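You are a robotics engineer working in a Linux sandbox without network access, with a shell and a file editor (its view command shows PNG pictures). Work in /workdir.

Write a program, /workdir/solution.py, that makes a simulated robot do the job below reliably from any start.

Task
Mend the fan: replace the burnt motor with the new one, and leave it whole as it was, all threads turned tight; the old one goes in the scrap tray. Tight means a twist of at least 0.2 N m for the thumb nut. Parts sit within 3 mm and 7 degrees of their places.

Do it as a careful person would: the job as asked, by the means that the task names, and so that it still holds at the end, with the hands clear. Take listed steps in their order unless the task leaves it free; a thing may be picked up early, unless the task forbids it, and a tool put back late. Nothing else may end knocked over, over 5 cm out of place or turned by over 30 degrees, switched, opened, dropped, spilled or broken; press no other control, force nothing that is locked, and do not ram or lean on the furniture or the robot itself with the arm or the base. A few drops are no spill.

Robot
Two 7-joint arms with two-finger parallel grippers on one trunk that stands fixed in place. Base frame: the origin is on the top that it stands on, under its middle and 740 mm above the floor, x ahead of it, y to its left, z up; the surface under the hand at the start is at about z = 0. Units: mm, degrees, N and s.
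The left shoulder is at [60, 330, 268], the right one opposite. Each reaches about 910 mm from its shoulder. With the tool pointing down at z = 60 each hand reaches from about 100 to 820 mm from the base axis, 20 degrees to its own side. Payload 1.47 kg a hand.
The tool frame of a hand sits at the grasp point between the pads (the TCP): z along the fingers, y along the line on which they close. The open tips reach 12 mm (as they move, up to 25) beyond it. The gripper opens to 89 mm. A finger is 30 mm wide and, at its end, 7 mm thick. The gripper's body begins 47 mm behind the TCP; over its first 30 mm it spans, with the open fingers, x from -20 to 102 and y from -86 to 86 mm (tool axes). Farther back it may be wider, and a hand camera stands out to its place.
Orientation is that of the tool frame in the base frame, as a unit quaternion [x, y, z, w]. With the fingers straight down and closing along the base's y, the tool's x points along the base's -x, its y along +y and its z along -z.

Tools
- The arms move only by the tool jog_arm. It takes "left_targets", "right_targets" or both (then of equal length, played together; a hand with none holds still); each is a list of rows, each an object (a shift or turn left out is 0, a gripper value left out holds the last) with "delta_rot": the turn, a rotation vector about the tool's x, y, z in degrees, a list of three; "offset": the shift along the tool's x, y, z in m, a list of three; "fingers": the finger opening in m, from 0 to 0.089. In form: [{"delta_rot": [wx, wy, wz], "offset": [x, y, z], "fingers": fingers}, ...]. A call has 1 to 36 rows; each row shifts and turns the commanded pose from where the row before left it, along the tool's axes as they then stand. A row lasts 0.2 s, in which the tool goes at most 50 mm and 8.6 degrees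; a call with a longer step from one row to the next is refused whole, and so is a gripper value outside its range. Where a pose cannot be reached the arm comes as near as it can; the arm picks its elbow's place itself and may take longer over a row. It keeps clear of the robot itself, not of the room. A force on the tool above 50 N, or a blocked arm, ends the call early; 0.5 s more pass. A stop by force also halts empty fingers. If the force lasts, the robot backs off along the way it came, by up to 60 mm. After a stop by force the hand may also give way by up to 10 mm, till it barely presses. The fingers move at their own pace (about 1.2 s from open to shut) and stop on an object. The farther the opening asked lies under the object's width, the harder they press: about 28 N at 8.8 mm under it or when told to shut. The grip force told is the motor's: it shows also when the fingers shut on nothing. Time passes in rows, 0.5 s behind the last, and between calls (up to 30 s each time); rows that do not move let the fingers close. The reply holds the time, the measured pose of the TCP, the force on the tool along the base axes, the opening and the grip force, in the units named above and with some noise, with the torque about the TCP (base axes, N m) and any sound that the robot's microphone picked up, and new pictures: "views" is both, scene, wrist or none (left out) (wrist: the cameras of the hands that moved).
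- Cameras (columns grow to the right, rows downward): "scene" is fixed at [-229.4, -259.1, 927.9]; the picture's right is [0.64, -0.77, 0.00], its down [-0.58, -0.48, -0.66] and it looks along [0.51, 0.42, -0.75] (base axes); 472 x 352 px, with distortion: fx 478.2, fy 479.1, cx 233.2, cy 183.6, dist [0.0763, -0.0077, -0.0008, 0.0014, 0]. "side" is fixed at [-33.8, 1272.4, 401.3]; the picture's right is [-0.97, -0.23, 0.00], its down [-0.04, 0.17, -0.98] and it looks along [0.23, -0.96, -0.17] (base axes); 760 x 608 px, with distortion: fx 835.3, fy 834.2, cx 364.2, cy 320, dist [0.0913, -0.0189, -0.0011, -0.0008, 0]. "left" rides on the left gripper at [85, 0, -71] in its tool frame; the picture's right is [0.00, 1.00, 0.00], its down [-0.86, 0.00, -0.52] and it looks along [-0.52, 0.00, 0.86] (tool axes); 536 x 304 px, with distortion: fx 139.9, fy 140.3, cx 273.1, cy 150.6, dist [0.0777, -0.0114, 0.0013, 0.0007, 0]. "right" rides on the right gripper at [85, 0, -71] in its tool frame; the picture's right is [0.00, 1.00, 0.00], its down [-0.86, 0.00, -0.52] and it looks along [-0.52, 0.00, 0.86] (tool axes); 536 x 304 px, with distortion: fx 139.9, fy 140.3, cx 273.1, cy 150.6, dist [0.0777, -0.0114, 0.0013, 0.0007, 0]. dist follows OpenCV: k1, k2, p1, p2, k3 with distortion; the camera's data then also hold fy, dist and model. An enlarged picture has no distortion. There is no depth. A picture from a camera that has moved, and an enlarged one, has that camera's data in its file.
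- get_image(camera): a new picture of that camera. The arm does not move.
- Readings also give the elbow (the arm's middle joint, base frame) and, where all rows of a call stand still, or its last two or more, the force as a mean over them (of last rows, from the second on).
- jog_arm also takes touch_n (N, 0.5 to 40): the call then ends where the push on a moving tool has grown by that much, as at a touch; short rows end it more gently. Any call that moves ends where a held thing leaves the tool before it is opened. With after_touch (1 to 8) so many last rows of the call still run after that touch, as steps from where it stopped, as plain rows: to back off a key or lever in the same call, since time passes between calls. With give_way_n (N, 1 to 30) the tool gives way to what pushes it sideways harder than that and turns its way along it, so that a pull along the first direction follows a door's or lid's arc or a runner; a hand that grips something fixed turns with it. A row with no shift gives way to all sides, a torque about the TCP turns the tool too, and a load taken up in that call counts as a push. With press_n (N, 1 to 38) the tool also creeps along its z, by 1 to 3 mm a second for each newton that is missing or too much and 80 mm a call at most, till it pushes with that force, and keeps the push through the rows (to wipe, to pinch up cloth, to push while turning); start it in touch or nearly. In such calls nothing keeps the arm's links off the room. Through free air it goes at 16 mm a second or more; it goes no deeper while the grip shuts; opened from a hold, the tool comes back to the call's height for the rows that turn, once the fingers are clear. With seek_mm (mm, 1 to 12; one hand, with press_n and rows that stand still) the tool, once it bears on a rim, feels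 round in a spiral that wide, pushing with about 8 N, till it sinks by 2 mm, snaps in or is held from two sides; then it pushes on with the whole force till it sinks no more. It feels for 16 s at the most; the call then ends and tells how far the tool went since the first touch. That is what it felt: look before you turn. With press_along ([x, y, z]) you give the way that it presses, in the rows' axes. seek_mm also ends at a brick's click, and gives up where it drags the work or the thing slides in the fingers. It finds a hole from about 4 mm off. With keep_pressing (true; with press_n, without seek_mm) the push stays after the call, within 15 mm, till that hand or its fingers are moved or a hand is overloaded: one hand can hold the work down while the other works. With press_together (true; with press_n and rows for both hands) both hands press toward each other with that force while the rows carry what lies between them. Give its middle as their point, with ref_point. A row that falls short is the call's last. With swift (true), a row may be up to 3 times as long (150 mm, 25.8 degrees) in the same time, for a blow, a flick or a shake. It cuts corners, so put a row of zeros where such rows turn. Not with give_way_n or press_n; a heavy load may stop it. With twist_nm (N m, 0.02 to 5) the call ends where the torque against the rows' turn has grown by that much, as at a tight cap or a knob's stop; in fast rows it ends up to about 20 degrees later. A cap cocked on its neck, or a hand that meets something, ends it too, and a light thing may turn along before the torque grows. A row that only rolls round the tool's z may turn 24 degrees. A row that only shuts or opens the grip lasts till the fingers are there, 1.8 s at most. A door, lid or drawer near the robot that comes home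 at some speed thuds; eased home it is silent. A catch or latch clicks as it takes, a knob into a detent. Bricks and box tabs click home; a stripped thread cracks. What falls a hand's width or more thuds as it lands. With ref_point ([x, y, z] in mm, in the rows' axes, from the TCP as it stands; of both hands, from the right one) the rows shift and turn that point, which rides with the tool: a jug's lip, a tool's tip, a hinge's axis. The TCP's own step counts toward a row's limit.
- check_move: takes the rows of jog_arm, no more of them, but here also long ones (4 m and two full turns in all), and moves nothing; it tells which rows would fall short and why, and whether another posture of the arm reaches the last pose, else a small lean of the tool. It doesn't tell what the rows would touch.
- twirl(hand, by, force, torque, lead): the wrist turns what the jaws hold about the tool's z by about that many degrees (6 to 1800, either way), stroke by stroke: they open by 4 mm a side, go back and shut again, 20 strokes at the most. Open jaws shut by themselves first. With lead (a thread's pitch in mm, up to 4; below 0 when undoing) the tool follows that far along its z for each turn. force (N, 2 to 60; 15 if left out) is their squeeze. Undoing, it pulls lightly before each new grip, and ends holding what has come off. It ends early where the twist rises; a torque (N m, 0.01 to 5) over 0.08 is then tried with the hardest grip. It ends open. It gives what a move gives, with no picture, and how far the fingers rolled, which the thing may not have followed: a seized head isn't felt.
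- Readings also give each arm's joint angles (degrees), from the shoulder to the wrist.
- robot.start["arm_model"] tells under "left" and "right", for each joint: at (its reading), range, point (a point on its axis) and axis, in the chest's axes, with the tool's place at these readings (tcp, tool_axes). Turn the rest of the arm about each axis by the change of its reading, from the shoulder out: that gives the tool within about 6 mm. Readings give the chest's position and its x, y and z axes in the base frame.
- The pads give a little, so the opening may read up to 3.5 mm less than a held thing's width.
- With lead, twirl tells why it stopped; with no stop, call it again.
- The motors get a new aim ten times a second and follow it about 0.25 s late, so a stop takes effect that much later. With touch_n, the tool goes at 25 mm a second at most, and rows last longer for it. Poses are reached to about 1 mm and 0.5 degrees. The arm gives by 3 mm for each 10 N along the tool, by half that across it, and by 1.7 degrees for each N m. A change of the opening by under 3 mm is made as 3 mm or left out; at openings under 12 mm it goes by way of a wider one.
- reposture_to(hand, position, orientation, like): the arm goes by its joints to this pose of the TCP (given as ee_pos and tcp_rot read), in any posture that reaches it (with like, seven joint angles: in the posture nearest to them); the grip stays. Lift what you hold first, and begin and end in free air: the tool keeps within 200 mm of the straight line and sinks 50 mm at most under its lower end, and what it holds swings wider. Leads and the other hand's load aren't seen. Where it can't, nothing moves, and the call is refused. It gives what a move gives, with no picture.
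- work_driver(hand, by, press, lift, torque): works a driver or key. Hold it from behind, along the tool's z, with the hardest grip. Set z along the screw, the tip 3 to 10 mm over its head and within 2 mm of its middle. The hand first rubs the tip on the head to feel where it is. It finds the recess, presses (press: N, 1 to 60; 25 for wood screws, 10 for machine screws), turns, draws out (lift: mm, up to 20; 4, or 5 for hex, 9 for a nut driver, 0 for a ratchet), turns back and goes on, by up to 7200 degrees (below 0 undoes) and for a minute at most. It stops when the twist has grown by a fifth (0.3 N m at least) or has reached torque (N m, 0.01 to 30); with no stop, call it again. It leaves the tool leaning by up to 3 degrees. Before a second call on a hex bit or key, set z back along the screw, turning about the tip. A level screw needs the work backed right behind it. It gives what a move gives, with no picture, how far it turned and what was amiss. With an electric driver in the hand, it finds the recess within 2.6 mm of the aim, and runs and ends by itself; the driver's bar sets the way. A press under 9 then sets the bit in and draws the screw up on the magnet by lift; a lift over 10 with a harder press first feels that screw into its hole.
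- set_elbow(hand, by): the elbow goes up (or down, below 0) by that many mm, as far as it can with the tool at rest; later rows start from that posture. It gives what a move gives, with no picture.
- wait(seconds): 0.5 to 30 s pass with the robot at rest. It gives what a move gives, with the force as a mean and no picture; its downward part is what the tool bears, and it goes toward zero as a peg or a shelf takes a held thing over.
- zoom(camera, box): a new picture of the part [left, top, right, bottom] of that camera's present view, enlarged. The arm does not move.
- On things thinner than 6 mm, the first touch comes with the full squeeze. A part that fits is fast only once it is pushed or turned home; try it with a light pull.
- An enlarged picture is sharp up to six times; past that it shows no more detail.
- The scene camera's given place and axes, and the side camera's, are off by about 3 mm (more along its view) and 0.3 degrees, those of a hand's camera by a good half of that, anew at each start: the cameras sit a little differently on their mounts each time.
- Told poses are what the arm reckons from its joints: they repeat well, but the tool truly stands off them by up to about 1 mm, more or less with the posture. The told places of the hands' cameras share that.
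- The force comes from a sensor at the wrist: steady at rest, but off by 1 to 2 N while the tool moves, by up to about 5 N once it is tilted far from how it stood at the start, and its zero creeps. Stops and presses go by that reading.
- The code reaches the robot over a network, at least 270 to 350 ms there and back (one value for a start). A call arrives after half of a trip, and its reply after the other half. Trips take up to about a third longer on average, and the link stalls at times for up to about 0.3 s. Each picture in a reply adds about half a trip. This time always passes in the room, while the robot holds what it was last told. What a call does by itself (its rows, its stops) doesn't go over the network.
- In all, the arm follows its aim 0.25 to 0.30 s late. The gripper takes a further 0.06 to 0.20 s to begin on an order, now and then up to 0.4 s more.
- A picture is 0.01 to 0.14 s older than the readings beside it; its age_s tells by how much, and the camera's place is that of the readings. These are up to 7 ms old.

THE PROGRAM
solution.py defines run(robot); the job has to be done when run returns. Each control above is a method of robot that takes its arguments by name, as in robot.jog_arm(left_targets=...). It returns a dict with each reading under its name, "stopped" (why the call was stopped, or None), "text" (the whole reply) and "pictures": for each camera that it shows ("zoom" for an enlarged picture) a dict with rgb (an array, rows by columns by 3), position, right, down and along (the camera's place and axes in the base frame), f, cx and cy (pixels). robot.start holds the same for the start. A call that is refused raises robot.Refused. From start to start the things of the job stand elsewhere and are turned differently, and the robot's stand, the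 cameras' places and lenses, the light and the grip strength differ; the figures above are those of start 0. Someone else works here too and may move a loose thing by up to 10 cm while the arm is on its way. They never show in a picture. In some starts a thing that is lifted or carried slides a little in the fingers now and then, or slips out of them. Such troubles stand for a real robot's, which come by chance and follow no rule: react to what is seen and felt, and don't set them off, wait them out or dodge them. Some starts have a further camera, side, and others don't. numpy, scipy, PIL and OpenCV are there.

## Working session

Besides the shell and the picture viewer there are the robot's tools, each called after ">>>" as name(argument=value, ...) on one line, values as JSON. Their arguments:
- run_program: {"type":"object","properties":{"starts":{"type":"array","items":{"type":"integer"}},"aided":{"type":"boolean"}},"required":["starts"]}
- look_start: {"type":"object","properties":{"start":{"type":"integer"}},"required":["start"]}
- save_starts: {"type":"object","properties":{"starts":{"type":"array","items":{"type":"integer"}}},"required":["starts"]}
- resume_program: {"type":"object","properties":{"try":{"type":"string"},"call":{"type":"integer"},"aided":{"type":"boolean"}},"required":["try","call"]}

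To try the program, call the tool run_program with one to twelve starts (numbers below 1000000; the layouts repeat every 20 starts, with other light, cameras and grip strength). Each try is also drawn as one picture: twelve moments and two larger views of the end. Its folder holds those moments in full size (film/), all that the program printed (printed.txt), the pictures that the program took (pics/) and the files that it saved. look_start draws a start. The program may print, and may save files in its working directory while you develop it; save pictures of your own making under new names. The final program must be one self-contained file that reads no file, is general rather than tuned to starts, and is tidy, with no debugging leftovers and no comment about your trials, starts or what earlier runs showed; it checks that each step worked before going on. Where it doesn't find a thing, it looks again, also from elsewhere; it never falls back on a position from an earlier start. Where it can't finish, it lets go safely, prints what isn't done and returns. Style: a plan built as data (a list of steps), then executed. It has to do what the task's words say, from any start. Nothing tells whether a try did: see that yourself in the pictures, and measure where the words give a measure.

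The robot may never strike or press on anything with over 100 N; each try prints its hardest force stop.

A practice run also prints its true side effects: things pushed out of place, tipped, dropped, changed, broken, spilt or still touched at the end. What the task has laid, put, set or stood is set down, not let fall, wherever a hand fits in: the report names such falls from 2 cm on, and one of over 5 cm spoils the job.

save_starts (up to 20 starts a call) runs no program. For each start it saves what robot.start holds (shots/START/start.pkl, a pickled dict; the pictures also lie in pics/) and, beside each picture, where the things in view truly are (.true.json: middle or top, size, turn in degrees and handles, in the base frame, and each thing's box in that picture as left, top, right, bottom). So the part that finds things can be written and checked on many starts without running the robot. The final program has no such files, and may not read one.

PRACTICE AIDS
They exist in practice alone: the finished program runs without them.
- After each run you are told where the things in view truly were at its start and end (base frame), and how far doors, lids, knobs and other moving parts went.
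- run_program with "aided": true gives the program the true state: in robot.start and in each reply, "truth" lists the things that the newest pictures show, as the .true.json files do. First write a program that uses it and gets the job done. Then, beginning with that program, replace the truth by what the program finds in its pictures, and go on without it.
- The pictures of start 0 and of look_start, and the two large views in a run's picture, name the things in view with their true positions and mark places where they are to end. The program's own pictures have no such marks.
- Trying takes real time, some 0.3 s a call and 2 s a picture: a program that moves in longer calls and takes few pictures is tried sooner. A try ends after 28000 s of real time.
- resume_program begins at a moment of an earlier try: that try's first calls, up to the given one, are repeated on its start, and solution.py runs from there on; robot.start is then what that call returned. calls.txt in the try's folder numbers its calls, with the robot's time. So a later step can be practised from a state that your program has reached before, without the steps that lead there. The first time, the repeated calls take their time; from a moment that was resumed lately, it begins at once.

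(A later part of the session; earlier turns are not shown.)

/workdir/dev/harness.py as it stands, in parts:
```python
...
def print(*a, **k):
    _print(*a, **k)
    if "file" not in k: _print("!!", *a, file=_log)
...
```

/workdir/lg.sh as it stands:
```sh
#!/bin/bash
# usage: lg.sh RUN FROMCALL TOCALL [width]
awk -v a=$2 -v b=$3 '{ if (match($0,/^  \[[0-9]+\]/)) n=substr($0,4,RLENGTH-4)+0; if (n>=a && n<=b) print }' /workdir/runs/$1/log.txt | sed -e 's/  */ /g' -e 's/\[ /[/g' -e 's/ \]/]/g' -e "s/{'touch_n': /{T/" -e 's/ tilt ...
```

```bash
cd /workdir; ./lg.sh 029_start11 372 415 230 | cut -c1-260; grep check_move runs/029_start11/log.txt | cut -c1-400 | head
```

```text
 [374] t=765 l jog_5 p=[253. -300.9 87.8] y-0 l0.1 F=[-0.3 0. -2.2] T=-0.02 w=46.0 g=27.3 j=[72 46 1 74 -1 61 73] 
 [375] t=768 l jog_7 {T4} p=[253.3 -300.4 54.7] y-0 l0.0 F=[-0.5 -0.3 -2.3] T=-0.02 w=46.0 g=27.8 j=[72 48 1 74 -1 57 74] 
 [376] t=771 l jog_12 {T2.5} p=[253.3 -300.8 46.2] y-0 l0.0 F=[-0.5 -0.5 -1.5] T=-0.02 w=46.0 g=27.8 j=[72 49 1 75 -1 56 74] @9 TOUCH 
 [377] t=773 l jog_2 [0.058] p=[253.2 -300.7 45.] y-0 l0.0 F=[-0.3 -0.1 0.6] T=-0.01 w=57.5 g=0.1 j=[72 49 1 75 -1 56 74] 
 [378] t=775 l jog_5 {T12} p=[253. -300.5 57.2] y-0 l0.0 F=[-0.4 -0.3 0.6] T=-0.02 w=57.5 g=0.0 j=[72 48 2 75 -1 57 74] 
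 [379] t=777 l jog_8 p=[253.5 -300. 203.8] y-0 l0.0 F=[-0.4 -0.1 0.1] T=-0.03 w=57.5 g=0.0 j=[72 41 2 62 -1 77 73] 
== put_in ['new motor'] call 379 real 1080 cpu 19
 [380] t=780 l repo p=[554.3 70. 419.8] y37 l22.2 F=[-0.3 0. 0.6] T=-0.02 w=57.5 g=0.1 j=[84 20 -62 76 -2 83 63] 
 [381] t=782 l repo {'LIKE': [100, 0, -131, 90, 0, 90, 50]} p=[464.3 571.8 391.2] y81 l0.2 F=[-0.7 -0.2 1.4] T=-0.02 w=57.5 g=0.2 j=[89 0 -120 90 0 90 50] 
 [382] t=785 r repo {'LIKE': [83, 18, -50, 80, 0, 82, 78]} p=[506.9 4. 369.1] y-43 l14.9 F=[0.4 -0.1 -0.2] T=0.00 w=36.8 g=0.0 j=[80 17 -46 80 -1 82 79] 
 [383] t=788 r repo p=[185.5 298.2 206.1] y-27 l0.1 F=[0.4 0.4 0.4] T=0.01 w=36.8 g=0.1 j=[79 36 0 70 0 74 106] 
 [384] t=790 r jog_2 [0.058] p=[186. 298.3 204.9] y-27 l0.2 F=[0.3 -0.1 -0.3] T=0.00 w=58.0 g=0.1 j=[79 36 0 70 0 74 106] 
 fit confirm #385 new motor s=0.91 like=0.87 [193.5 291.3 0.] y153.2 d=[-4.5 -0.6 0.] [0. 0. -0.] ERR [-3. 0.6 0.] 0.2
 [386] t=792 r jog_3 p=[185.2 298.5 198.6] y-27 l0.2 F=[0.6 0.1 -0.2] T=0.00 w=58.0 g=0.0 j=[79 36 0 71 0 73 106] right hand out of reach, approached as far as the arm can: row 1 (row 1: the arm would meet the other arm; short by 
 [387] t=793 r jog_2 p=[185.4 298.4 198.4] y-27 l0.2 F=[0.4 -0.2 -0.1] T=0.00 w=58.0 g=0.1 j=[79 36 0 71 0 73 106] right hand out of reach, approached as far as the arm can: row 1 (row 1: the arm would meet the other arm; short by
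 [388] t=794 r jog_2 p=[185.4 298.4 198.4] y-27 l0.2 F=[0.4 -0.2 0.] T=0.00 w=58.0 g=0.0 j=[79 36 0 71 0 73 106] right hand out of reach, approached as far as the arm can: row 1 (row 1: the arm would meet the other arm; short by 3
!! Beginning a step again: the right hand did not get to its place
 [389] t=796 r jog_5 {T12} p=[185. 297.8 210.6] y-27 l0.2 F=[0.4 0.1 -0.4] T=0.00 w=58.0 g=0.0 j=[79 36 0 70 0 75 106] 
 [390] t=798 r jog_4 p=[185.2 298.2 264.] y-27 l0.1 F=[0.3 -0.1 -0.2] T=0.00 w=58.0 g=0.0 j=[79 36 0 60 0 84 106] right hand out of reach, approached as far as the arm can: row 4 (row 4: the arm would meet the other arm; short by 
 [391] t=800 r repo p=[491.3 9.9 412.8] y-43 l16.7 F=[0.2 -0.2 -0.3] T=0.01 w=58.0 g=0.1 j=[88 17 -54 75 -1 86 79] 
 [392] t=803 r repo {'LIKE': [100, 0, -113, 90, 0, 90, 50]} p=[519.8 -433.8 391.6] y-63 l0.3 F=[0.3 -0.1 0.] T=0.00 w=58.0 g=0.0 j=[93 0 -106 90 0 90 50] 
 [393] t=804 l repo p=[465.8 570.4 391.6] y81 l0.1 F=[-0.4 -0.4 0.6] T=-0.02 w=57.5 g=0.1 j=[89 0 -120 90 0 90 50] 
 [394] t=807 l repo {'LIKE': [74, -11, -98, 98, 35, 46, 1]} p=[635.8 543. 450.3] y55 l52.7 F=[-29.3 -11.6 0.3] T=0.09 w=60.5 g=3.2 j=[71 -12 -94 99 34 46 2] 
 [395] t=808 l repo {'LIKE': [58, -22, -75, 105, 71, 1, -49]} p=[635.6 544.3 450.6] y55 l53.0 F=[-4.2 0.2 1.8] T=0.08 w=61.2 g=0.9 j=[70 -12 -94 99 34 46 2] stopped (left hand): the force on the tool passed its limit at 50 N (the 
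!! Beginning a step again: the left arm was stopped: stopped (left hand): the force on the tool passed its limit at 50 N (the readings are from after the stop); the commanded pose is now the measured one
 [396] t=811 l repo p=[606.7 515.5 420.4] y73 l81.2 F=[-0.5 0. 0.2] T=-0.02 w=57.5 g=0.1 j=[60 -44 -66 125 75 3 -51] 
 [397] t=813 l repo p=[408.3 421.2 327.8] y56 l64.5 F=[-0.3 0. 0.4] T=-0.02 w=57.5 g=0.1 j=[49 -76 -38 151 115 -39 -101] 
 [397] REFUSED reposture_to it found no way there; nothing moved [('position', [181.0, 297.57, 205.0]), ('like', [72.2, -49.68, -27.33, 156.24, 158.33, -71.39, -145.88]), ('orientation', [0.97, -0.23, 0.0, 0.0])] left at [[49.4, -
 [398] t=815 l repo p=[294.6 359.1 266.8] y9 l33.5 F=[-0.2 0.1 0.5] T=-0.02 w=57.5 g=0.1 j=[59 -71 -31 151 138 -65 -129] 
 [398] REFUSED reposture_to it found no way there; nothing moved [('position', [181.0, 297.57, 205.0]), ('like', [72.2, -49.68, -27.33, 156.24, 158.33, -71.39, -145.88]), ('orientation', [0.97, -0.23, 0.0, 0.0])] left at [[59.1, -
 [399] t=816 l repo p=[295.4 358.5 320.2] y9 l33.4 F=[-0.6 -0.1 0.4] T=0.00 w=57.5 g=0.1 j=[62 -68 -28 141 142 -71 -130] 
 [400] t=818 l repo p=[181.6 297.5 319.4] y-27 l0.4 F=[-0.5 -0.3 0.7] T=-0.01 w=57.5 g=0.0 j=[75 -49 -22 138 163 -89 -146] 
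 [400] REFUSED reposture_to it found no way there; nothing moved [('position', [181.0, 297.57, 205.0]), ('like', [72.2, -49.68, -27.33, 156.24, 158.33, -71.39, -145.88]), ('orientation', [0.97, -0.23, 0.0, 0.0])] left at [[75.1, -
 [401] t=819 l repo p=[181.8 296.5 319.5] y-27 l0.2 F=[-0.4 -0.1 0.3] T=-0.01 w=57.5 g=0.0 j=[75 -49 -22 138 163 -89 -146] 
 [402] t=821 l repo p=[195.7 347.2 269.7] y-15 l13.6 F=[-0.5 -0.5 0.8] T=-0.02 w=57.5 g=0.0 j=[56 -43 -18 147 156 -83 -146] 
 [403] t=822 l repo p=[181.8 297.5 319.4] y-27 l0.2 F=[-0.4 -0.3 0.7] T=-0.01 w=57.5 g=0.1 j=[75 -49 -22 138 163 -89 -147] 
 [403] REFUSED reposture_to it found no way there; nothing moved [('position', [181.0, 297.57, 205.0]), ('like', [72.2, -49.68, -27.33, 156.24, 158.33, -71.39, -145.88]), ('orientation', [0.97, -0.23, 0.0, 0.0])] left at [[75.0, -
 [403] REFUSED reposture_to it found no way there; nothing moved [('position', [181.0, 297.57, 205.0]), ('like', [72.2, -49.68, -27.33, 156.24, 158.33, -71.39, -145.88]), ('orientation', [0.97, -0.23, 0.0, 0.0])] left at [[75.0, -
 [404] t=824 l repo p=[181.6 297.3 261.5] y-26 l0.7 F=[-0.7 -0.4 0.6] T=-0.01 w=57.5 g=0.0 j=[74 -50 -24 148 161 -81 -145] 
 [404] REFUSED reposture_to it found no way there; nothing moved [('position', [181.0, 297.57, 205.0]), ('like', [72.2, -49.68, -27.33, 156.24, 158.33, -71.39, -145.88]), ('orientation', [0.97, -0.23, 0.0, 0.0])] left at [[73.9, -
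 [405] t=826 l repo p=[181.2 297.9 319.7] y-27 l0.3 F=[-0.6 -0.2 0.8] T=-0.02 w=57.5 g=0.0 j=[75 -50 -22 138 163 -90 -146] 
 [405] REFUSED reposture_to it found no way there; nothing moved [('position', [181.0, 297.57, 205.0]), ('like', [72.2, -49.68, -27.33, 156.24, 158.33, -71.39, -145.88]), ('orientation', [0.97, -0.23, 0.0, 0.0])] left at [[75.4, -
 [406] t=828 l repo p=[181.5 297.9 319.3] y-27 l0.1 F=[-0.4 -0.4 0.5] T=-0.01 w=57.5 g=0.0 j=[76 -50 -22 138 163 -89 -146] 
 [407] t=829 l repo p=[195.5 347.4 270.] y-15 l13.4 F=[-0.4 -0.7 0.9] T=-0.02 w=57.5 g=0.2 j=[57 -44 -18 147 156 -83 -146] 
 [408] t=830 l repo p=[181.5 297.7 319.7] y-27 l0.2 F=[-0.4 -0.5 0.5] T=-0.02 w=57.5 g=0.1 j=[75 -49 -22 138 163 -89 -146] 
 [408] REFUSED reposture_to it found no way there; nothing moved [('position', [181.0, 297.57, 205.0]), ('like', [72.2, -49.68, -27.33, 156.24, 158.33, -71.39, -145.88]), ('orientation', [0.97, -0.23, 0.0, 0.0])] left at [[75.0, -
 [408] REFUSED reposture_to it found no way there; nothing moved [('position', [181.0, 297.57, 205.0]), ('like', [52.25, -43.01, -19.01, 154.94, 166.05, -67.1, -163.18]), ('orientation', [0.97, -0.23, 0.0, 0.0])] left at [[75.0, -
 [409] t=832 l repo p=[181.5 297.6 261.5] y-27 l0.3 F=[-0.4 -0.3 0.6] T=-0.01 w=57.5 g=0.1 j=[65 -48 -21 147 164 -79 -154] 
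 [409] REFUSED reposture_to it found no way there; nothing moved [('position', [181.0, 297.57, 205.0]), ('like', [52.25, -43.01, -19.01, 154.94, 166.05, -67.1, -163.18]), ('orientation', [0.97, -0.23, 0.0, 0.0])] left at [[65.0, -
 [410] t=834 l repo p=[182.4 296.8 320.5] y-27 l0.2 F=[-0.2 -0.4 0.7] T=-0.01 w=57.5 g=0.1 j=[68 -47 -20 137 165 -88 -153] 
 [411] t=835 l repo p=[181. 297.6 318.7] y-27 l0.3 F=[-0.4 -0.3 0.6] T=-0.01 w=57.5 g=0.0 j=[56 -44 -16 137 168 -86 -162] 
 [411] REFUSED reposture_to it found no way there; nothing moved [('position', [181.0, 297.57, 205.0]), ('like', [52.25, -43.01, -19.01, 154.94, 166.05, -67.1, -163.18]), ('orientation', [0.97, -0.23, 0.0, 0.0])] left at [[56.3, -
 [412] t=837 l repo p=[181.1 297.9 318.7] y-27 l0.3 F=[-0.3 -0.3 0.7] T=0.00 w=57.5 g=0.0 j=[58 -45 -17 137 168 -86 -160] 
 [413] t=838 l repo p=[165.8 265.1 331.2] y-52 l16.4 F=[-0.3 -0.4 0.7] T=-0.01 w=57.5 g=0.0 j=[68 -43 -1 138 163 -87 -163] 
 [414] t=840 l repo p=[181.1 297.7 319.5] y-27 l0.2 F=[-0.5 -0.1 0.8] T=-0.02 w=57.5 g=0.1 j=[56 -44 -17 137 169 -86 -162] 
 [414] REFUSED reposture_to it found no way there; nothing moved [('position', [181.0, 297.57, 205.0]), ('like', [52.25, -43.01, -19.01, 154.94, 166.05, -67.1, -163.18]), ('orientation', [0.97, -0.23, 0.0, 0.0])] left at [[56.1, -
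 [414] REFUSED reposture_to it found no way there; nothing moved [('position', [181.0, 297.57, 205.0]), ('like', [52.25, -43.01, -19.01, 154.94, 166.05, -67.1, -163.18]), ('orientation', [0.97, -0.23, 0.0, 0.0])] left at [[56.1, -
 [415] t=842 l repo p=[181.2 297.5 262.2] y-27 l0.1 F=[-0.1 -0.4 0.8] T=-0.01 w=57.5 g=0.1 j=[56 -45 -18 147 167 -77 -161] 
 [415] REFUSED reposture_to it found no way there; nothing moved [('position', [181.0, 297.57, 205.0]), ('like', [52.25, -43.01, -19.01, 154.94, 166.05, -67.1, -163.18]), ('orientation', [0.97, -0.23, 0.0, 0.0])] left at [[56.2, -
```

```bash
cd /workdir; ./lg.sh 029_start9 730 800 200 | sed -e 's/ j=\[[^]]*\]//' | cut -c1-190
```

```text
 [730] t=1527 l jog_8 p=[260. 452.7 205.2] y-163 l0.0 F=[1.8 0.2 -0.8] T=-0.01 w=31.7 g=27.7 
 [731] t=1531 l repo p=[306.3 252.2 214.3] y-8 l1.0 F=[1.4 0.2 -0.9] T=-0.01 w=31.7 g=27.2 
 [732] t=1535 l repo p=[177.9 68.1 205.1] y149 l0.1 F=[1.5 0.4 -0.9] T=-0.01 w=31.7 g=27.8 
 fit confirm #733 frame s=0.88 like=0.81 [178.3 67.7 -0.1] y-0.9 d=[-0.2 0.1 0.] [-0. 0. 0.] ERR [-0.7 0.7 -0.1] 0.1
 fit check_grip #734 guard s=0.92 like=0.50 [178.3 68.3 166.9] y-0.9 l0.4 d=[0.1 0.4 -0.1] [0.2 0.2 -0.1] ERR [0.3 0.3 -0.1] 0.1
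 fit check_grip #734 guard s=0.92 like=0.50 [178.3 68.3 166.9] y-0.9 l0.5 d=[0.1 0.4 -0.1] [0.2 0.3 -0.1] ERR [0.3 0.3 -0.1] 0.1
 [736] t=1538 l jog_2 p=[177.5 68.4 157.2] y149 l0.1 F=[1.4 0.2 -0.8] T=-0.02 w=31.7 g=27.6 
 [737] t=1541 l jog_11 {T4} p=[178.6 67.2 138.4] y149 l0.2 F=[2. -2.8 0.4] T=0.01 w=31.7 g=28.0 
 [738] t=1543 l jog_5 {T12} p=[178.2 68. 148.6] y149 l0.1 F=[1.7 0.4 -1.] T=-0.01 w=31.7 g=27.7 
 [739] t=1544 l jog_3 p=[178.1 68.4 204.7] y149 l0.1 F=[1.7 0.3 -1.1] T=-0.01 w=31.7 g=27.8 
 fit confirm #740 frame s=0.88 like=0.82 [177.9 68.1 -0.1] y-0.9 d=[-0.4 0.4 0.] [0. -0. -0.] ERR [-1.1 1.1 -0.1] 0.1
 fit check_grip #741 guard s=0.92 like=0.50 [178.3 68.7 167.2] y-0.9 d=[0.3 0.4 -0.8] [0.1 0.1 -0.] ERR [-0.7 0.7 0.2] 0.1
 fit check_grip #741 guard s=0.92 like=0.50 [178.3 68.7 167.3] y-0.9 l0.4 d=[0.4 0.4 -0.9] [0.2 0.2 -0.] ERR [-0.7 0.7 0.3] 0.1
 [743] t=1548 l jog_2 p=[177.2 68.9 157.3] y149 l0.1 F=[1.6 0.4 -0.7] T=0.00 w=31.7 g=28.2 
 [744] t=1551 l jog_11 {T4} p=[177.9 67.8 137.7] y149 l0.3 F=[2.5 -2.5 0.4] T=-0.03 w=31.7 g=28.2 
 [745] t=1553 l jog_5 {T12} p=[177.7 68.4 149.5] y149 l0.1 F=[1.6 0.5 -1.1] T=-0.01 w=31.7 g=27.3 
 [746] t=1554 l jog_3 p=[177.5 68.9 204.9] y149 l0.1 F=[1.7 0.2 -1.] T=-0.01 w=31.7 g=27.7 
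!! Beginning a step again: the guard does not go into its place
 [747] t=1557 l repo p=[321.4 206.8 204.9] y-98 l0.2 F=[1.7 0.1 -0.9] T=-0.01 w=31.7 g=27.6 
 [748] t=1560 l repo p=[341.4 406.7 204.8] y15 l0.2 F=[1.7 0.1 -1.2] T=0.00 w=31.7 g=27.7 
 [752] t=1563 l jog_5 p=[341.1 406.4 82.7] y15 l0.2 F=[1.7 0.2 -0.8] T=0.00 w=31.7 g=28.1 
 [753] t=1565 l jog_7 {T4} p=[340.8 405.7 50.2] y15 l0.2 F=[1.6 0.5 -0.6] T=0.00 w=31.7 g=27.8 
 [754] t=1568 l jog_13 {T2.5} p=[341.9 405.7 38.5] y15 l0.1 F=[1.3 0.2 0.3] T=0.00 w=31.7 g=28.4 @11 TOUCH 
 [755] t=1570 l jog_2 [0.044] p=[341.9 405.7 38.5] y15 l0.1 F=[1.6 0.3 -0.5] T=0.00 w=44.5 g=0.0 
 [756] t=1572 l jog_5 {T12} p=[341.9 405.7 50.] y15 l0.1 F=[1.6 0.3 -0.7] T=0.00 w=44.5 g=0.0 
 [757] t=1574 l jog_8 p=[341.4 405.9 205.1] y15 l0.2 F=[1.7 0.1 -0.9] T=0.00 w=44.5 g=0.0 
 fit confirm #758 guard s=0.83 like=1.00 [341.7 407.4 0.] y-134.7 d=[0.2 1.8 0.] [0. 0. 0.4] ERR [0.7 1.4 0.] 0.3
 [759] t=1580 l repo p=[341.7 406.9 205.1] y166 l0.1 F=[1.5 0.3 -0.4] T=0.00 w=44.5 g=0.1 
 fit confirm #760 guard s=0.85 like=1.00 [340.4 407.4 0.] y-135.2 d=[-1.3 0. 0.] [0. 0. -0.5] ERR [-0.6 1.4 0.] -0.2
 [761] t=1582 l jog_3 p=[340.9 407.5 124.8] y165 l0.1 F=[1.5 0.3 -0.5] T=0.00 w=44.5 g=0.1 
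 fit confirm #762 guard s=0.85 like=1.00 [340.8 407. 0.] y-135.1 d=[0.4 -0.4 0.] [0. 0. 0.1] ERR [-0.2 1. 0.] -0.1
 [764] t=1585 l jog_2 p=[341.2 407. 72.5] y165 l0.1 F=[1.6 0.1 -0.6] T=-0.02 w=44.5 g=0.1 
 [765] t=1588 l jog_9 {T6} p=[340.6 406.5 38.3] y165 l0.3 F=[1.7 0.2 -0.6] T=0.01 w=44.5 g=0.1 
 [766] t=1589 l jog_1 p=[340.6 406.5 38.4] y165 l0.3 F=[1.4 0.2 -0.6] T=0.01 w=44.5 g=0.1 
 [767] t=1590 l jog_2 [0.0] p=[340.6 406.5 38.5] y165 l0.3 F=[1.3 0.5 0.6] T=0.04 w=31.7 g=27.9 
 [768] t=1592 l jog_5 {T12} p=[340.8 407.2 50.5] y165 l0.3 F=[1.5 0.3 -1.] T=-0.01 w=31.7 g=28.1 
 [769] t=1595 l jog_8 p=[340.3 407.2 205.3] y165 l0.3 F=[1.5 0.2 -1.2] T=-0.02 w=31.7 g=28.0 
 [770] t=1598 l repo p=[321. 206.5 204.4] y52 l0.3 F=[1.8 0.3 -1.] T=0.00 w=31.7 g=27.9 
 [771] t=1600 l repo p=[177.7 68.1 204.8] y-61 l0.0 F=[1.8 0.4 -1.] T=-0.03 w=31.7 g=27.9 
 fit confirm #772 frame s=0.87 like=0.79 [178. 68.5 -0.1] y-0.8 d=[0.1 0.4 0.] [-0. 0. 0.1] ERR [-1. 1.5 -0.1] 0.2
 fit check_grip #773 guard s=0.88 like=0.56 [177.5 70.3 167.1] y-0.7 d=[-1.9 -0.9 -0.7] [0. -0.3 0.3] ERR [-0.5 1.3 1.1] -0.7
 fit check_grip #773 guard s=0.88 like=0.56 [177.5 70.3 167.1] y-0.7 d=[-2. -0.9 -0.7] [0. -0.3 0.3] ERR [-0.5 1.3 1.1] -0.7
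 [775] t=1603 l jog_2 p=[178.2 68.5 157.3] y-61 l0.1 F=[1.7 0.6 -1.1] T=-0.02 w=31.7 g=28.2 
 [776] t=1606 l jog_11 {T4} p=[178.5 67.7 142.4] y-61 l0.3 F=[1.9 -2.3 0.4] T=0.06 w=31.7 g=27.8 @11 TOUCH 
 [777] t=1608 l jog_1 p=[178.4 67.3 142.] y-61 l0.3 F=[3.5 -1.1 2.9] T=-0.02 w=31.7 g=28.5 
 [778] t=1609 l jog_1 p=[178.5 67.3 142.] y-61 l0.3 F=[2.2 -2.2 2.9] T=0.02 w=31.7 g=28.6 
 [779] t=1610 l jog_1 p=[178.5 66.8 138.6] y-61 l0.2 F=[3.5 -2.2 -0.1] T=-0.01 w=31.7 g=27.9 
 [780] t=1611 l jog_1 p=[178.5 66.8 138.4] y-61 l0.1 F=[2.2 -0.9 -0.5] T=0.00 w=31.7 g=28.0 
 [781] t=1612 l jog_1 p=[178.5 66.7 138.4] y-61 l0.2 F=[1.9 -0.4 -0.9] T=0.01 w=31.7 g=27.9 
 [782] t=1613 l jog_2 p=[178.8 66.2 137.8] y-61 l0.3 F=[0.8 2.7 6.6] T=0.04 w=31.7 g=28.1 
 [783] t=1614 l jog_1 p=[179. 66.3 137.8] y-61 l0.3 F=[-1.6 2.7 8.9] T=0.03 w=31.7 g=27.7 
 [784] t=1616 l jog_2 p=[179.1 66.3 137.7] y-61 l0.2 F=[-1.6 6.2 17.7] T=0.03 w=31.7 g=28.0 
 [785] t=1617 l jog_1 p=[179.2 66.3 137.7] y-61 l0.2 F=[-4.3 6.1 21.6] T=0.07 w=31.7 g=28.0 
 [786] t=1618 l jog_2 p=[179.1 66.3 137.5] y-61 l0.3 F=[-3.6 8.9 27.7] T=0.10 w=31.7 g=27.8 
 [787] t=1619 l jog_1 p=[179.1 66.3 137.4] y-61 l0.6 F=[-3.6 7. 28.3] T=0.11 w=31.7 g=28.0 
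 [788] t=1621 l jog_2 p=[178.9 66.5 136.1] y-61 l0.7 F=[-4.4 6.9 33.9] T=0.12 w=31.7 g=27.8 heard: snap
 [789] t=1622 l jog_4 p=[178.8 66.6 136.1] y-61 l0.8 F=[3.7 -5.6 10.6] T=0.10 w=31.7 g=27.6 
 [790] t=1624 l jog_2 p=[178.7 67.4 135.9] y-61 l0.8 F=[2.4 -6.1 5.2] T=0.06 w=31.7 g=27.6 
 [791] t=1625 l jog_1 p=[178.7 67.4 135.9] y-61 l0.8 F=[1.8 -5.2 3.8] T=0.05 w=31.7 g=28.3 
 [792] t=1626 l jog_1 p=[178.7 67.4 135.9] y-61 l0.7 F=[1.5 -2.7 3.1] T=0.05 w=31.7 g=28.3 
 [793] t=1627 l jog_1 p=[178.7 67.4 135.9] y-61 l0.6 F=[2. -3.9 0.8] T=0.06 w=31.7 g=27.7 
 [794] t=1629 l jog_13 {T3} p=[178.1 68.1 136.] y-61 l0.5 F=[2.3 -3.1 -1.6] T=0.02 w=31.7 g=27.3 @5 TOUCH 
 [795] t=1630 l jog_1 p=[178.1 68.2 136.] y-61 l0.5 F=[2.1 -3.3 -2.3] T=0.01 w=31.7 g=28.2 
 [796] t=1631 l jog_1 p=[178.2 68.2 136.] y-61 l0.4 F=[-1.4 -1.4 1.1] T=0.03 w=31.7 g=28.1 
 [797] t=1632 l jog_1 p=[178.2 68.1 136.] y-61 l0.4 F=[0.3 1.5 2.2] T=0.02 w=31.7 g=27.8 
 [798] t=1634 l jog_1 p=[178.2 68.1 136.] y-61 l0.4 F=[-0.9 -2.6 -1.2] T=0.01 w=31.7 g=27.7 
 [799] t=1635 l jog_1 p=[178.2 68.1 136.] y-61 l0.1 F=[0.8 0.1 -0.3] T=0.00 w=31.7 g=28.2 
 [800] t=1636 l jog_2 [0.044] p=[178.2 68. 136.] y-61 l0.1 F=[1.5 0.2 -0.6] T=-0.01 w=44.5 g=0.1 
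```

```bash
cd /workdir; ./lg.sh 029_start14 790 848 200 | sed -e 's/ j=\[[^]]*\]//' | cut -c1-150 | head -70; python - <<'E'
import re
for s in (0,3,9,14,2):
    step='';seq=[]
    print('start',s)
    for l in open(f'/workdir/runs/029_start{s}/log.txt'):
        if l.startswith('==') or l.startswith('!!'):
            if seq and 'screw' in step: print(' ',step,' '.join(seq))
            if l.startswith('=='): step=l[3:].split(' call')[0]
            seq=[]
        m=re.match(r'\s+\[(\d+)\] t=(\d+) (\w) (\S+) (.*?)p=.* T=(\S+) w=([\d.]+) g=([\d.]+)',l)
        if m:
            if '[0.0]' in m[5]: seq.append('|')
            elif m[4]=='jog_2' and not m[5].strip() and float(m[8])>20: seq.append(m[6].replace('0.','.'))
            elif 'twist' in m[5] and 'stopped' in l: seq.append('S'+m[6].replace('0.','.'))
E
```

```text
 [790] t=1584 l repo {'LIKE': [76, 4, 0, 116, 0, 60, 74]} p=[179.6 -137.7 204.7] y-2 l0.2 F=[-0.4 0.1 -1.6] T=0.04 w=31.6 g=27.7 
 fit confirm #791 frame s=0.80 like=0.60 [180.2 -137.5 0.] y-1.6 d=[-0.2 -0.2 0.] [0. 0. 0.] ERR [0.2 -0.5 0.] 0.4
 fit check_grip #792 guard s=0.74 like=0.29 [179.6 -137.3 167.2] y-1.5 d=[-0.4 -0.3 -0.8] [0.1 0. 0.4] ERR [-0.4 -0.3 1.2] -4.5
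 fit check_grip #792 guard s=0.74 like=0.29 [179.6 -137.3 167.3] y-1.4 d=[-0.3 -0.3 -0.9] [0.1 -0.1 0.6] ERR [-0.4 -0.3 1.3] -4.4
 [794] t=1586 l jog_2 p=[179.7 -137.3 157.5] y-2 l0.1 F=[-0.5 0. -1.9] T=0.04 w=31.6 g=27.4 
 [795] t=1589 l jog_11 {T4} p=[179.6 -137.8 144.4] y-2 l0.1 F=[-0.5 0.3 -1.1] T=0.05 w=31.6 g=28.1 @10 TOUCH 
 [796] t=1590 l jog_1 p=[179.7 -137.9 144.4] y-2 l0.2 F=[-1.5 -0.6 1.7] T=-0.01 w=31.6 g=27.9 
 [797] t=1591 l jog_1 p=[179.9 -137.9 144.3] y-2 l0.2 F=[-1.4 2.5 4.4] T=0.01 w=31.6 g=27.6 
 [798] t=1592 l jog_1 p=[179.9 -138. 144.3] y-2 l0.2 F=[-1.3 2.1 4.4] T=0.00 w=31.6 g=27.9 
 [799] t=1593 l jog_1 p=[179.7 -137.7 144.3] y-2 l0.3 F=[-0.3 -0.9 1.5] T=0.05 w=31.6 g=28.0 
 [800] t=1595 l jog_3 {T4} p=[179.5 -137.1 144.2] y-2 l0.1 F=[-1. 0.7 -0.5] T=0.03 w=31.6 g=28.2 @2 TOUCH 
 [801] t=1596 l jog_1 p=[179.7 -138.1 144.2] y-2 l0.2 F=[-0.8 -0.3 0.2] T=0.01 w=31.6 g=27.5 
 [802] t=1597 l jog_1 p=[179.7 -138.2 144.2] y-2 l0.3 F=[-1.9 2. 5.4] T=0.09 w=31.6 g=28.1 
 [803] t=1598 l jog_1 p=[179.7 -138.1 144.1] y-2 l0.3 F=[-0.3 0. 3.1] T=-0.01 w=31.6 g=27.7 
 [804] t=1607 l jog_2 {'press_n': 8, 'seek_mm': 4, 'press_along': [-0.0040328143525803425, -0.0019314321589452709, 0.9999900029391362]} p=[183. -139. 
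 [805] t=1608 l jog_1 p=[183. -139. 137.] y-0 l0.6 F=[-0.9 0. -0.8] T=0.04 w=31.6 g=27.3 
 [806] t=1609 l jog_1 {T4} p=[183. -139.1 137.] y-0 l0.6 F=[-0.8 0.4 -0.9] T=0.04 w=31.6 g=27.2 
 [807] t=1611 l jog_5 {T12} p=[183. -139.2 149.2] y-0 l0.6 F=[-0.5 0.1 -2.] T=0.04 w=31.6 g=27.7 
 [808] t=1612 l jog_3 p=[183.1 -139. 205.4] y-0 l0.6 F=[-0.6 0.2 -1.8] T=0.04 w=31.6 g=28.0 
 fit confirm #809 frame s=0.78 like=0.74 [182.7 -138.2 0.] y-2.8 d=[2.5 -0.7 0.] [-0. -0. -1.1] ERR [-0.3 0.8 0.] 0.2
 fit check_grip #810 guard s=0.73 like=0.18 [182.6 -139. 168.1] y-0.5 d=[-1.1 -0.3 -1.] [0.2 0.5 -0.4] ERR [-0.4 0. 1.1] -7.5
 fit check_grip #810 guard s=0.73 like=0.22 [182.5 -138.9 168.2] y1.5 d=[-1.1 -0.3 -1.1] [0.3 0.6 1.7] ERR [-0.5 0.1 1.2] -5.5
 [812] t=1615 l jog_2 p=[182.1 -138.2 157.] y-3 l0.0 F=[-0.7 0.1 -1.8] T=0.04 w=31.6 g=27.8 
 [813] t=1618 l jog_11 {T4} p=[182.1 -138.5 137.2] y-3 l0.2 F=[-0.9 -0.1 0.1] T=0.04 w=31.6 g=28.1 
 [814] t=1620 l jog_5 {T12} p=[182.2 -137.8 148.9] y-3 l0.0 F=[-1. 0.2 -2.] T=0.03 w=31.6 g=28.5 
 [815] t=1622 l jog_3 p=[182. -138.4 205.9] y-3 l0.1 F=[-1. 0. -1.7] T=0.03 w=31.6 g=27.8 
!! Beginning a step again: the guard does not go into its place
 [816] t=1624 l repo p=[235.7 97.7 205.2] y45 l0.1 F=[-0.7 -0.3 -1.9] T=0.05 w=31.6 g=27.6 
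 [820] t=1627 l jog_5 p=[236.1 97. 83.6] y45 l0.1 F=[-0.8 -0.5 -1.9] T=0.04 w=31.6 g=27.5 
 [821] t=1629 l jog_7 {T4} p=[235.4 96.9 50.5] y45 l0.1 F=[-0.8 -0.4 -2.1] T=0.04 w=31.6 g=27.7 
 [822] t=1632 l jog_13 {T2.5} p=[236.2 96.3 37.9] y45 l0.2 F=[-0.5 0. -0.5] T=0.06 w=31.6 g=27.4 @12 TOUCH 
 [823] t=1634 l jog_2 [0.044] p=[236. 96.5 37.7] y45 l0.2 F=[-0.6 -0.2 -1.4] T=0.04 w=43.6 g=0.1 
 [824] t=1636 l jog_5 {T12} p=[235.6 96.8 49.7] y45 l0.2 F=[-0.7 -0.1 -1.9] T=0.03 w=43.6 g=0.2 
 [825] t=1638 l jog_8 p=[235.3 97.5 204.8] y45 l0.1 F=[-0.7 0. -1.6] T=0.03 w=43.6 g=0.1 
 fit confirm #826 guard s=0.83 like=1.00 [236.7 95.9 0.] y52.1 d=[0.2 -0.5 0.] [0. 0. 7.2] ERR [0.7 -0.1 0.] 0.1
 [827] t=1642 l repo p=[236.4 95.9 204.8] y-8 l0.1 F=[-0.7 -0.2 -1.4] T=0.03 w=43.2 g=0.0 
 fit confirm #828 guard s=0.77 like=1.00 [236.3 96.3 0.] y52.5 d=[-0.4 0.5 0.] [0. 0. 0.4] ERR [0.3 0.3 0.] 0.5
 [829] t=1644 l jog_3 p=[235.9 96.6 124.7] y-8 l0.3 F=[-0.7 -0.1 -1.6] T=0.04 w=43.2 g=0.0 
 fit confirm #830 guard s=0.83 like=1.00 [236.1 96.3 0.] y52.5 d=[-0.2 -0.1 0.] [0. 0. 0.] ERR [0.1 0.3 0.] 0.5
 [832] t=1646 l jog_2 p=[235.6 96.5 73.3] y-8 l0.3 F=[-0.3 0.1 -1.4] T=0.04 w=43.2 g=0.0 
 [833] t=1649 l jog_9 {T6} p=[236. 96. 38.2] y-8 l0.2 F=[-0.9 0. -1.5] T=0.04 w=43.2 g=0.0 
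 [834] t=1650 l jog_1 p=[235.9 96.4 38.5] y-8 l0.1 F=[-0.6 0. -1.] T=0.04 w=43.6 g=0.1 
 [835] t=1652 l jog_2 [0.0] p=[235.9 96.3 38.5] y-8 l0.2 F=[-0.8 0. -1.3] T=0.03 w=31.6 g=27.9 
 [836] t=1654 l jog_5 {T12} p=[236.5 96.5 50.] y-8 l0.1 F=[-0.6 -0.3 -1.9] T=0.03 w=31.6 g=28.2 
 [837] t=1656 l jog_8 p=[236.1 97.1 205.2] y-8 l0.2 F=[-0.6 -0.1 -1.7] T=0.03 w=31.6 g=27.8 
 [838] t=1658 l repo {'LIKE': [75, 4, 0, 116, 0, 60, 13]} p=[182.8 -138.4 204.8] y-63 l0.3 F=[-0.6 0.2 -2.] T=0.04 w=31.6 g=28.0 
 fit confirm #839 frame s=0.83 like=0.81 [182.8 -138.1 0.] y-2.6 d=[0.1 0.1 0.] [0. 0. 0.1] ERR [0.8 -0.1 0.] 0.4
 fit check_grip #840 guard s=0.89 like=0.51 [183. -137.7 167.3] y-2.5 d=[-0.8 -0.7 -1.] [-0.1 -0.1 0.1] ERR [0. 0.3 1.3] 0.5
 fit check_grip #840 guard s=0.88 like=0.51 [183. -137.7 167.4] y-2.6 l0.3 d=[-0.7 -0.7 -1.1] [-0.2 -0.1 0.1] ERR [0. 0.3 1.4] 0.4
 [842] t=1661 l jog_2 p=[182.7 -137.5 157.] y-63 l0.3 F=[-0.9 0.2 -1.6] T=0.04 w=31.6 g=28.0 
 [843] t=1664 l jog_11 {T4} p=[182.4 -138.1 138.] y-63 l0.2 F=[-0.8 0.1 0.] T=0.02 w=31.6 g=28.6 
 [844] t=1666 l jog_5 {T12} p=[183. -137.7 149.6] y-63 l0.2 F=[-0.8 0.3 -1.5] T=0.03 w=31.6 g=28.0 
 [845] t=1668 l jog_3 p=[182.5 -137.3 204.9] y-63 l0.2 F=[-1. 0.2 -1.9] T=0.04 w=31.6 g=28.4 
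 fit confirm #846 frame s=0.83 like=0.80 [182.8 -138. 0.] y-2.6 d=[-0.1 0.2 0.] [0. 0. 0.] ERR [0.8 0. 0.] 0.4
 fit check_grip #847 guard s=0.89 like=0.50 [182.8 -137. 166.7] y-2.7 l0.4 d=[-0.3 -0.5 -0.3] [-0.3 -0.2 0.] ERR [-0.2 -0. 0.7] 0.3
 fit check_grip #847 guard s=0.89 like=0.50 [182.8 -137.1 166.8] y-2.7 l0.5 d=[-0.3 -0.5 -0.4] [-0.4 -0.2 -0.] ERR [-0.2 -0.1 0.8] 0.3
start 0
  unscrew ['first nut'] | -.02 .02 -.03 .01 .01 -.01 -.01 -.01 | | | | | | | | | | | | | |
  unscrew ['second nut'] | .00 -.03 -.02 .00 .01 .01 .01 .00 | | | | | | | | | | | | | |
  screw_on ['first nut'] | | | | | | | | | | | | | | S-.09 | .10 .06 -.02 .07 .19 .10 .06 .02 .01 .04 -.04 -.03 .12 .13 .10 .15 | -.08 .05 .13 .21 .12 .17 .12 .19 .15 .12 .08 .03 .02 .06 .02 .13 | .05 -.01 -.03 .09 .20 .17 .18 .21 .13 .12 .12 .10 .09 .04 -.04 .01
  screw_on ['first nut'] | S-.29 | .17 .21 .19 .13 .32 .13 .22 .19 .10 .13 .09 .00 -.03 -.02 .19 .23 .21
  screw_on ['second nut'] | | | | | | | | | | | | | | S-.02 | -.04 .05 .09 .08 .03 .17 .11 .28
start 3
  unscrew ['first nut'] | -.05 -.01 .01 .01 .00 .01 .00 .00 | | | | | | | | | | | | | |
  unscrew ['second nut'] | .11 -.09 -.03 .03 .02 .03 .03 .01 | | | | | | | | | | | | | |
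  screw_on ['first nut'] | | | | | | | | | | | | | | S-.06 | .11 .06 .11 .05 .05 .07 .13 .19 .22 .15 .10 .14 .16 .20 .11 .12 | .17 .15 .22 .26 .20 .21 .13 .09 .10 .14 .07 -.04 .13 .14 .30 .15
  screw_on ['second nut'] | | | | | | | | | | | | | | S.01 | .02 .08 .13 .00 .19 .08 .06 .16 .08 -.02 -.05 .15 .07 .20 .22 .30
start 9
  unscrew ['first nut'] | -.07 -.04 -.03 .00 .00 -.01 -.02 .00 | | | | | | | | | | | | | |
  unscrew ['second nut'] | .00 -.06 -.04 -.02 -.01 -.01 .00 .01 | | | | | | | | | | | | | |
  screw_on ['first nut'] | .00 | | | | | | | | | | | | | S-.11 | -.03 -.02 .08 .12 .08 .10 .14 .13 .08 .23
  screw_on ['second nut'] | | | | | | | | | | | | | | S-.15 | .03 .02 .28 .09 .07 .18 .22 .07 .12 .09 -.06 .03 -.13 .04 .11 .10 .27
start 14
  unscrew ['first nut'] | -.05 -.04 -.01 .00 -.01 .00 -.02 -.01 | | | | | | | | | | | | | |
  unscrew ['second nut'] | -.02 -.05 -.02 -.01 .02 .02 .01 -.01 | | | | | | | | | | | | | |
  screw_on ['first nut'] | | | | | | | | | | | | | | S-.06 | .06 .08 .06 .05 -.03 .10 .12 .12 .12 .16 .18 .22 .18 .15 .14 .22 | .21 .22 .21 .24 .13 .16 .16 .07 .09 .01 -.01 .09 .19 .22 .26 .09
  screw_on ['second nut'] | | | | | | | | | | | | | | S-.02 | .01 -.02 .03 .08 .09 .21 .14 .26 .17 .26 .23 .20 .10 .12 .19 .16
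start 2
  unscrew ['first nut'] | -.05 .07 -.04 -.01 -.02 .00 -.02 .02 | | | | | | | | | | | | | |
  unscrew ['second nut'] | .00 -.03 -.04 -.02 .01 .01 -.01 -.03 | | | | | | | | | | | | | |
  screw_on ['first nut'] | -.01 | | | | | | | | | | | | | S-.01 | -.04 .05 .12 .05 -.06 .03 .00 .18 .17 .17 .17 .18 .21 .18 .13 .21 | .15 .17 .11 .28
```

```bash
cd /workdir; cat dev/exp.sh dev/at.py dev/xlib.py build.sh dev/sub.py; ls dev; ./lg.sh 029_start3 100 122 200
```

```text
#!/bin/bash
# usage: exp.sh FILE  -> solution.py = sources + arm model + FILE
cd /workdir
cat src/[a-f]_*.py > solution.py
python - >> solution.py <<'PY'
import pickle
s=pickle.load(open('/workdir/shots/0/start.pkl','rb'))
import json,numpy as np
print("false = False; _MODEL =", json.dumps(s['arm_model'],default=lambda a:np.asarray(a).tolist()))
print("_LENS =", json.dumps({k:{n:np.asarray(v).tolist() for n,v in s['pictures'][k].items() if n!='rgb'} for k in ('left','right')}))
print("_TOOLS =", json.dumps({k:[np.asarray(s[k+'_ee_pos']).tolist(),np.asarray(s[k+'_tcp_rot']).tolist()] for k in ('left','right')}))
print('''
def resumed_job(robot):
    r = robot.wait(seconds=0.5)
    robot.start.update({k: v for k, v in r.items() if k != "pictures"}); robot.start["arm_model"] = _MODEL
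    robot.start["pictures"] = {k: robot.get_image(camera=k)["pictures"][k] for k in ("left", "right")}
    return Job(robot)
''')
PY
cat dev/harness.py $1 >> solution.py
python -c "compile(open('solution.py').read(),'s','exec')"
exec(open('/workdir/dev/base.py').read())
import re
def job_at(run,call,robot=None):
    s=int(run.split('start')[1])%20
    class R:
        class Refused(Exception): pass
        start=start_of(s)
    job=Job(robot or R()); rd=job.arms[0].link.readings
    for l in open(f'/workdir/runs/{run}/log.txt'):
        m=re.match(r'\s+\[(\d+)\] t=\d+ (.) .*p=\[(.*?)\].* w=(\S+) g=(\S+) j=\[(.*?)\]',l)
        if m and int(m[1])<=call:
            a=job.arms[m[2]=='r']; j=np.array(m[6].split(),float); p=a.tool_poses(j[None])[0]
            rd.update({a.side+'_joint angles':j,a.side+'_ee_pos':np.array(m[3].split(),float),a.side+'_tcp_rot':Rotation.from_matrix(p.R).as_quat(),a.side+'_grip_width':float(m[4]),a.side+'_gripper_force':float(m[5])})
    f=[f for f in sorted(glob.glob(f'/workdir/runs/{run}/state_*.pkl')) if int(f[-8:-4])<=call][-1]; st=pickle.load(open(f,'rb'))
    for k,(p,seat,place,tight) in st['things'].items():
        t=job.things[k]; t.pose=p and Pose(*p); t.seat=seat and Pose(*seat); t.place=place
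    job.room.low,job.room.high=st['low'],st['high']
    for a,m in zip(job.arms,st['mounts']): a.mount=m; a.aim=a.pose; a.resting=a.pose.t[2]>370; a.station=a.joints,a.pose; a.rest_posture=a.joints
    return job
def helpers(robot, job, a, names):
    def truth(tag=""):
        r = robot.zoom(camera=a.side, box=[150, 20, 400, 280])
        _print("   ", tag, [(t["name"][:9], t["centre"], t["yaw"], t["tilt"], t["foot_top_z"][0]) for t in r["truth"] if t["name"] in names])
        return {t["name"]: t for t in r["truth"]}
    def show(tag, r): _print(tag, a.pose.t, "F", a.force, "Tz", round(a.read("ft_torque")[2], 3), "w", a.opening, "j7", a.joints[6].round(), (r["stopped"] or "")[:90], [l[:150] for l in r["text"].split("\n") if "heard" in l or "rolled" in l or "went" in l or "sank" in l])
    def turn(angle, step, **k):
        n = int(round(abs(angle) / step)); d = angle / n
        return a.jog([{"delta_rot": [0, 0, d], "offset": [0, 0, d / 360 / 1000]}] * n + [{}, {}], **k)
    return truth, show, turn
#!/bin/bash
# usage: build.sh [final | STEPS]
cd /workdir
cat src/[a-f]_*.py > solution.py
if [ "$1" != final ]; then [ -n "$1" ] && echo "STEPS = $1" >> solution.py; cat dev/harness.py >> solution.py; fi
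python -m pyflakes solution.py 2>/dev/null | head; python -c "compile(open('solution.py').read(),'s','exec')"
def sub(f,a,b,n=1):
    f='/workdir/'+(f if '/' in f else __import__('glob').glob('/workdir/src/'+f+'_*.py')[0][9:])
    s=open(f).read(); assert s.count(a)==n,(f,a,s.count(a)); open(f,'w').write(s.replace(a,b))
at.py
base.py
d1.py
d2.py
d3.py
dims.py
dry.py
dryall.sh
e1.py
e10.py
e11.py
e12.py
e13.py
e2.py
e3.py
e4.py
e5.py
e6.py
e7.py
e8.py
e9.py
exp.sh
harness.py
hold0.py
kin0.py
lib0.py
model16.py
ortho.py
p1.py
pm.py
refit.py
sk.py
sk2.py
slips.py
src_021
sub.py
t1.py
t10.py
t11.py
t2.py
t20.py
t3.py
t4.py
t5.py
t6.py
t7.py
t8.py
t9.py
x1.py
x2.py
x3.py
x4.py
xlib.py
 [100] t=186 l jog_7 {T4} p=[173.4 -224.7 55.6] y-45 l0.1 F=[-0.1 -0.2 0.2] T=0.01 w=17.6 g=27.6 j=[76 31 2 105 -2 44 34] 
 [101] t=188 l jog_12 {T2.5} p=[173.5 -225. 44.] y-45 l0.1 F=[-0.1 0.2 0.9] T=0.01 w=17.6 g=27.8 j=[76 32 2 105 -2 43 34] @10 TOUCH 
 [102] t=190 l jog_2 [0.03] p=[173.5 -225. 44.] y-45 l0.1 F=[-0.3 0.2 0.6] T=0.01 w=29.6 g=0.0 j=[76 32 2 105 -2 43 34] 
 [103] t=192 l jog_5 {T12} p=[173.4 -224.7 56.3] y-45 l0.1 F=[0.3 0.1 0.8] T=0.01 w=29.6 g=0.1 j=[76 31 2 105 -2 44 34] 
 [104] t=195 l jog_8 p=[173.4 -224.1 204.6] y-45 l0.1 F=[0.3 0.4 0.1] T=0.01 w=29.6 g=0.1 j=[75 19 4 96 -1 65 34] 
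 fit confirm #105 wheel s=0.98 like=1.00 [172.4 -224.7 0.] y141.8 d=[-0.7 -0.1 0.] [0. 0. 7.] ERR [-0.4 -0.4 0.] -0.2
== note_layout ['burnt motor', 'bridge', 'first nut', 'second nut'] call 105 real 269 cpu 11
 [106] t=197 l repo p=[178. -39.1 205.2] y0 l0.2 F=[0.2 0.4 0.5] T=0.00 w=29.6 g=0.0 j=[71 -14 2 136 0 59 72] 
 fit confirm #107 frame s=0.97 like=0.93 [178.6 -39.1 -0.] y0.5 d=[0.1 0.1 0.] [0. 0. 0.] ERR [-0.4 -0.1 -0.] 0.5
 fit note_layout #108 burnt motor s=0.86 like=0.00 [178.4 -39. 6.] y0.1 d=[-0.2 0.1 0.] [-0. -0. -0.4] ERR [-0.6 -0. -0.] 0.1
 fit note_layout #108 bridge s=0.87 like=0.23 [179.1 -39.3 40.] y0.4 d=[0.5 -0.2 0.] [-0. -0. -0.] ERR [0.1 -0.3 -0.] 0.4
 fit note_layout #108 first nut s=0.98 like=0.18 [179.5 -93. 52.] y0.5 d=[0.5 0.1 0.] [0. 0. 0.] ERR [-0.5 -0. -0.] 0.5
 fit note_layout #108 second nut s=0.97 like=0.18 [178.3 14.5 52.] y0.5 d=[0.1 -0.4 0.] [0. 0. 0.1] ERR [-0.7 -0.5 0.] -0.5
 fit note_layout #108 burnt motor s=0.32 like=0.00 [177.7 -39.2 6.] y90.8 d=[-0.9 -0.1 0.] [0. -0. 0.3] ERR [-1.3 -0.2 -0.] 90.8
 fit note_layout #108 bridge s=0.12 like=0.06 [179.1 -39.4 40.] y89.4 d=[0.5 -0.3 0.] [-0. 0. -1.] ERR [0.1 -0.4 -0.] 89.4
 fit note_layout #108 first nut s=0.35 like=0.00 [232.1 -39.2 52.] y90.4 d=[-0.5 -0.5 0.] [-0. 0. -0.] ERR [52.1 53.8 0.] 0.4
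 fit note_layout #108 second nut s=0.12 like=0.00 [123.6 -39.6 52.] y90.5 d=[-1. -0. 0.] [-0. 0. -0.] ERR [-56.4 53.4 -0.] 0.5
 fit note_layout #108 burnt motor s=0.37 like=0.00 [178.2 -39. 6.] y-179.5 d=[-0.4 0.1 0.] [-0. -0. 0.1] ERR [-0.8 0. -0.] -179.5
 fit note_layout #108 bridge s=0.87 like=0.19 [179.1 -39.3 40.] y-179.6 d=[0.5 -0.2 0.] [0. 0. -0.] ERR [0.1 -0.3 -0.] 0.4
 fit note_layout #108 second nut s=0.97 like=0.18 [178.3 14.5 52.] y-179.5 d=[0.1 -0.4 0.] [-0. -0. 0.1] ERR [-0.7 -0.5 0.] -0.5
 fit note_layout #108 first nut s=0.98 like=0.18 [179.5 -93. 52.] y-179.5 d=[0.5 0.1 0.] [-0. -0. 0.] ERR [-0.5 -0. -0.] 0.5
 fit note_layout #108 burnt motor s=0.27 like=0.00 [177.8 -38.9 6.] y-90.0 d=[-0.8 0.2 0.] [0. -0. -0.4] ERR [-1.2 0.1 -0.] -90.0
 fit note_layout #108 bridge s=0.12 like=0.07 [179.1 -39.4 40.] y-90.6 d=[0.5 -0.3 0.] [0. -0. -1.] ERR [0.1 -0.4 -0.] 89.4
 fit note_layout #108 second nut s=0.12 like=0.00 [123.6 -39.6 52.] y-89.5 d=[-1. -0. 0.] [0. -0. -0.] ERR [-56.4 53.4 -0.] 0.5
 fit note_layout #108 first nut s=0.35 like=0.00 [232.1 -39.2 52.] y-89.6 d=[-0.5 -0.5 0.] [0. -0. -0.] ERR [52.1 53.8 0.] 0.4
== unscrew ['first nut'] call 108 real 275 cpu 12
 [109] t=202 l repo {'LIKE': [79, -4, -5, 126, 0, 59, 15]} p=[179.9 -93.3 205.1] y-60 l0.1 F=[-0.1 0.4 1.1] T=0.02 w=29.6 g=0.1 j=[74 -4 0 125 0 59 15] 
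 [110] t=204 l jog_2 [0.0368] p=[178.5 -92.8 205.2] y-59 l0.1 F=[-0.5 0.4 0.5] T=0.01 w=36.7 g=0.1 j=[74 -4 0 126 0 59 15] 
 fit confirm #111 frame s=0.95 like=0.86 [178.7 -39.3 -0.] y0.4 d=[0.1 -0.2 0.] [-0. -0. -0.] ERR [-0.3 -0.3 -0.] 0.4
 [113] t=206 l jog_3 p=[179.1 -93.7 109.7] y-59 l0.1 F=[0. 0.4 0.7] T=0.02 w=36.7 g=0.0 j=[73 4 1 133 0 43 15] 
 [114] t=209 l jog_7 {T6} p=[178.9 -93.6 82.2] y-59 l0.1 F=[-0.1 0.1 0.4] T=0.01 w=36.7 g=0.1 j=[73 8 2 134 0 38 15] 
 [115] t=210 l jog_1 p=[179. -93.7 82.6] y-59 l0.1 F=[-0.1 0.3 0.8] T=0.01 w=36.7 g=0.1 j=[73 8 2 134 0 38 15] 
 [116] t=212 l jog_5 p=[179.2 -93.8 83.3] y-147 l0.2 F=[0.1 0.6 0.2] T=0.01 w=36.7 g=0.1 j=[69 8 5 134 -1 38 -72] 
 [117] t=214 l jog_2 [0.0] p=[179.2 -93.4 83.1] y-147 l0.1 F=[-0.8 3.2 2.5] T=-0.03 w=25.0 g=28.3 j=[69 8 5 134 -1 38 -72] 
 [118] t=216 l jog_3 p=[179.2 -93.5 83.1] y-143 l0.1 F=[-0.6 1.7 1.8] T=-0.08 w=25.0 g=28.1 j=[69 8 5 134 -1 38 -68] 
 [119] t=217 l jog_2 p=[179.2 -93.5 83.1] y-143 l0.3 F=[-0.1 0.4 0.2] T=-0.05 w=25.0 g=28.2 j=[69 8 5 134 -1 38 -68] 
 [120] t=218 l jog_3 p=[179.2 -93.5 83.1] y-138 l0.2 F=[-0.4 0.9 1.1] T=-0.03 w=25.0 g=28.3 j=[70 8 5 134 -1 38 -62] 
 [121] t=220 l jog_2 p=[179.2 -93.5 83.1] y-138 l0.2 F=[-0.2 0.4 0.4] T=-0.01 w=25.0 g=28.1 j=[70 8 5 134 -1 38 -62] 
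 [122] t=221 l jog_3 p=[179.2 -93.5 83.1] y-133 l0.2 F=[-0.1 0.5 0.6] T=-0.03 w=25.0 g=27.6 j=[70 8 4 134 -1 38 -58] 
```

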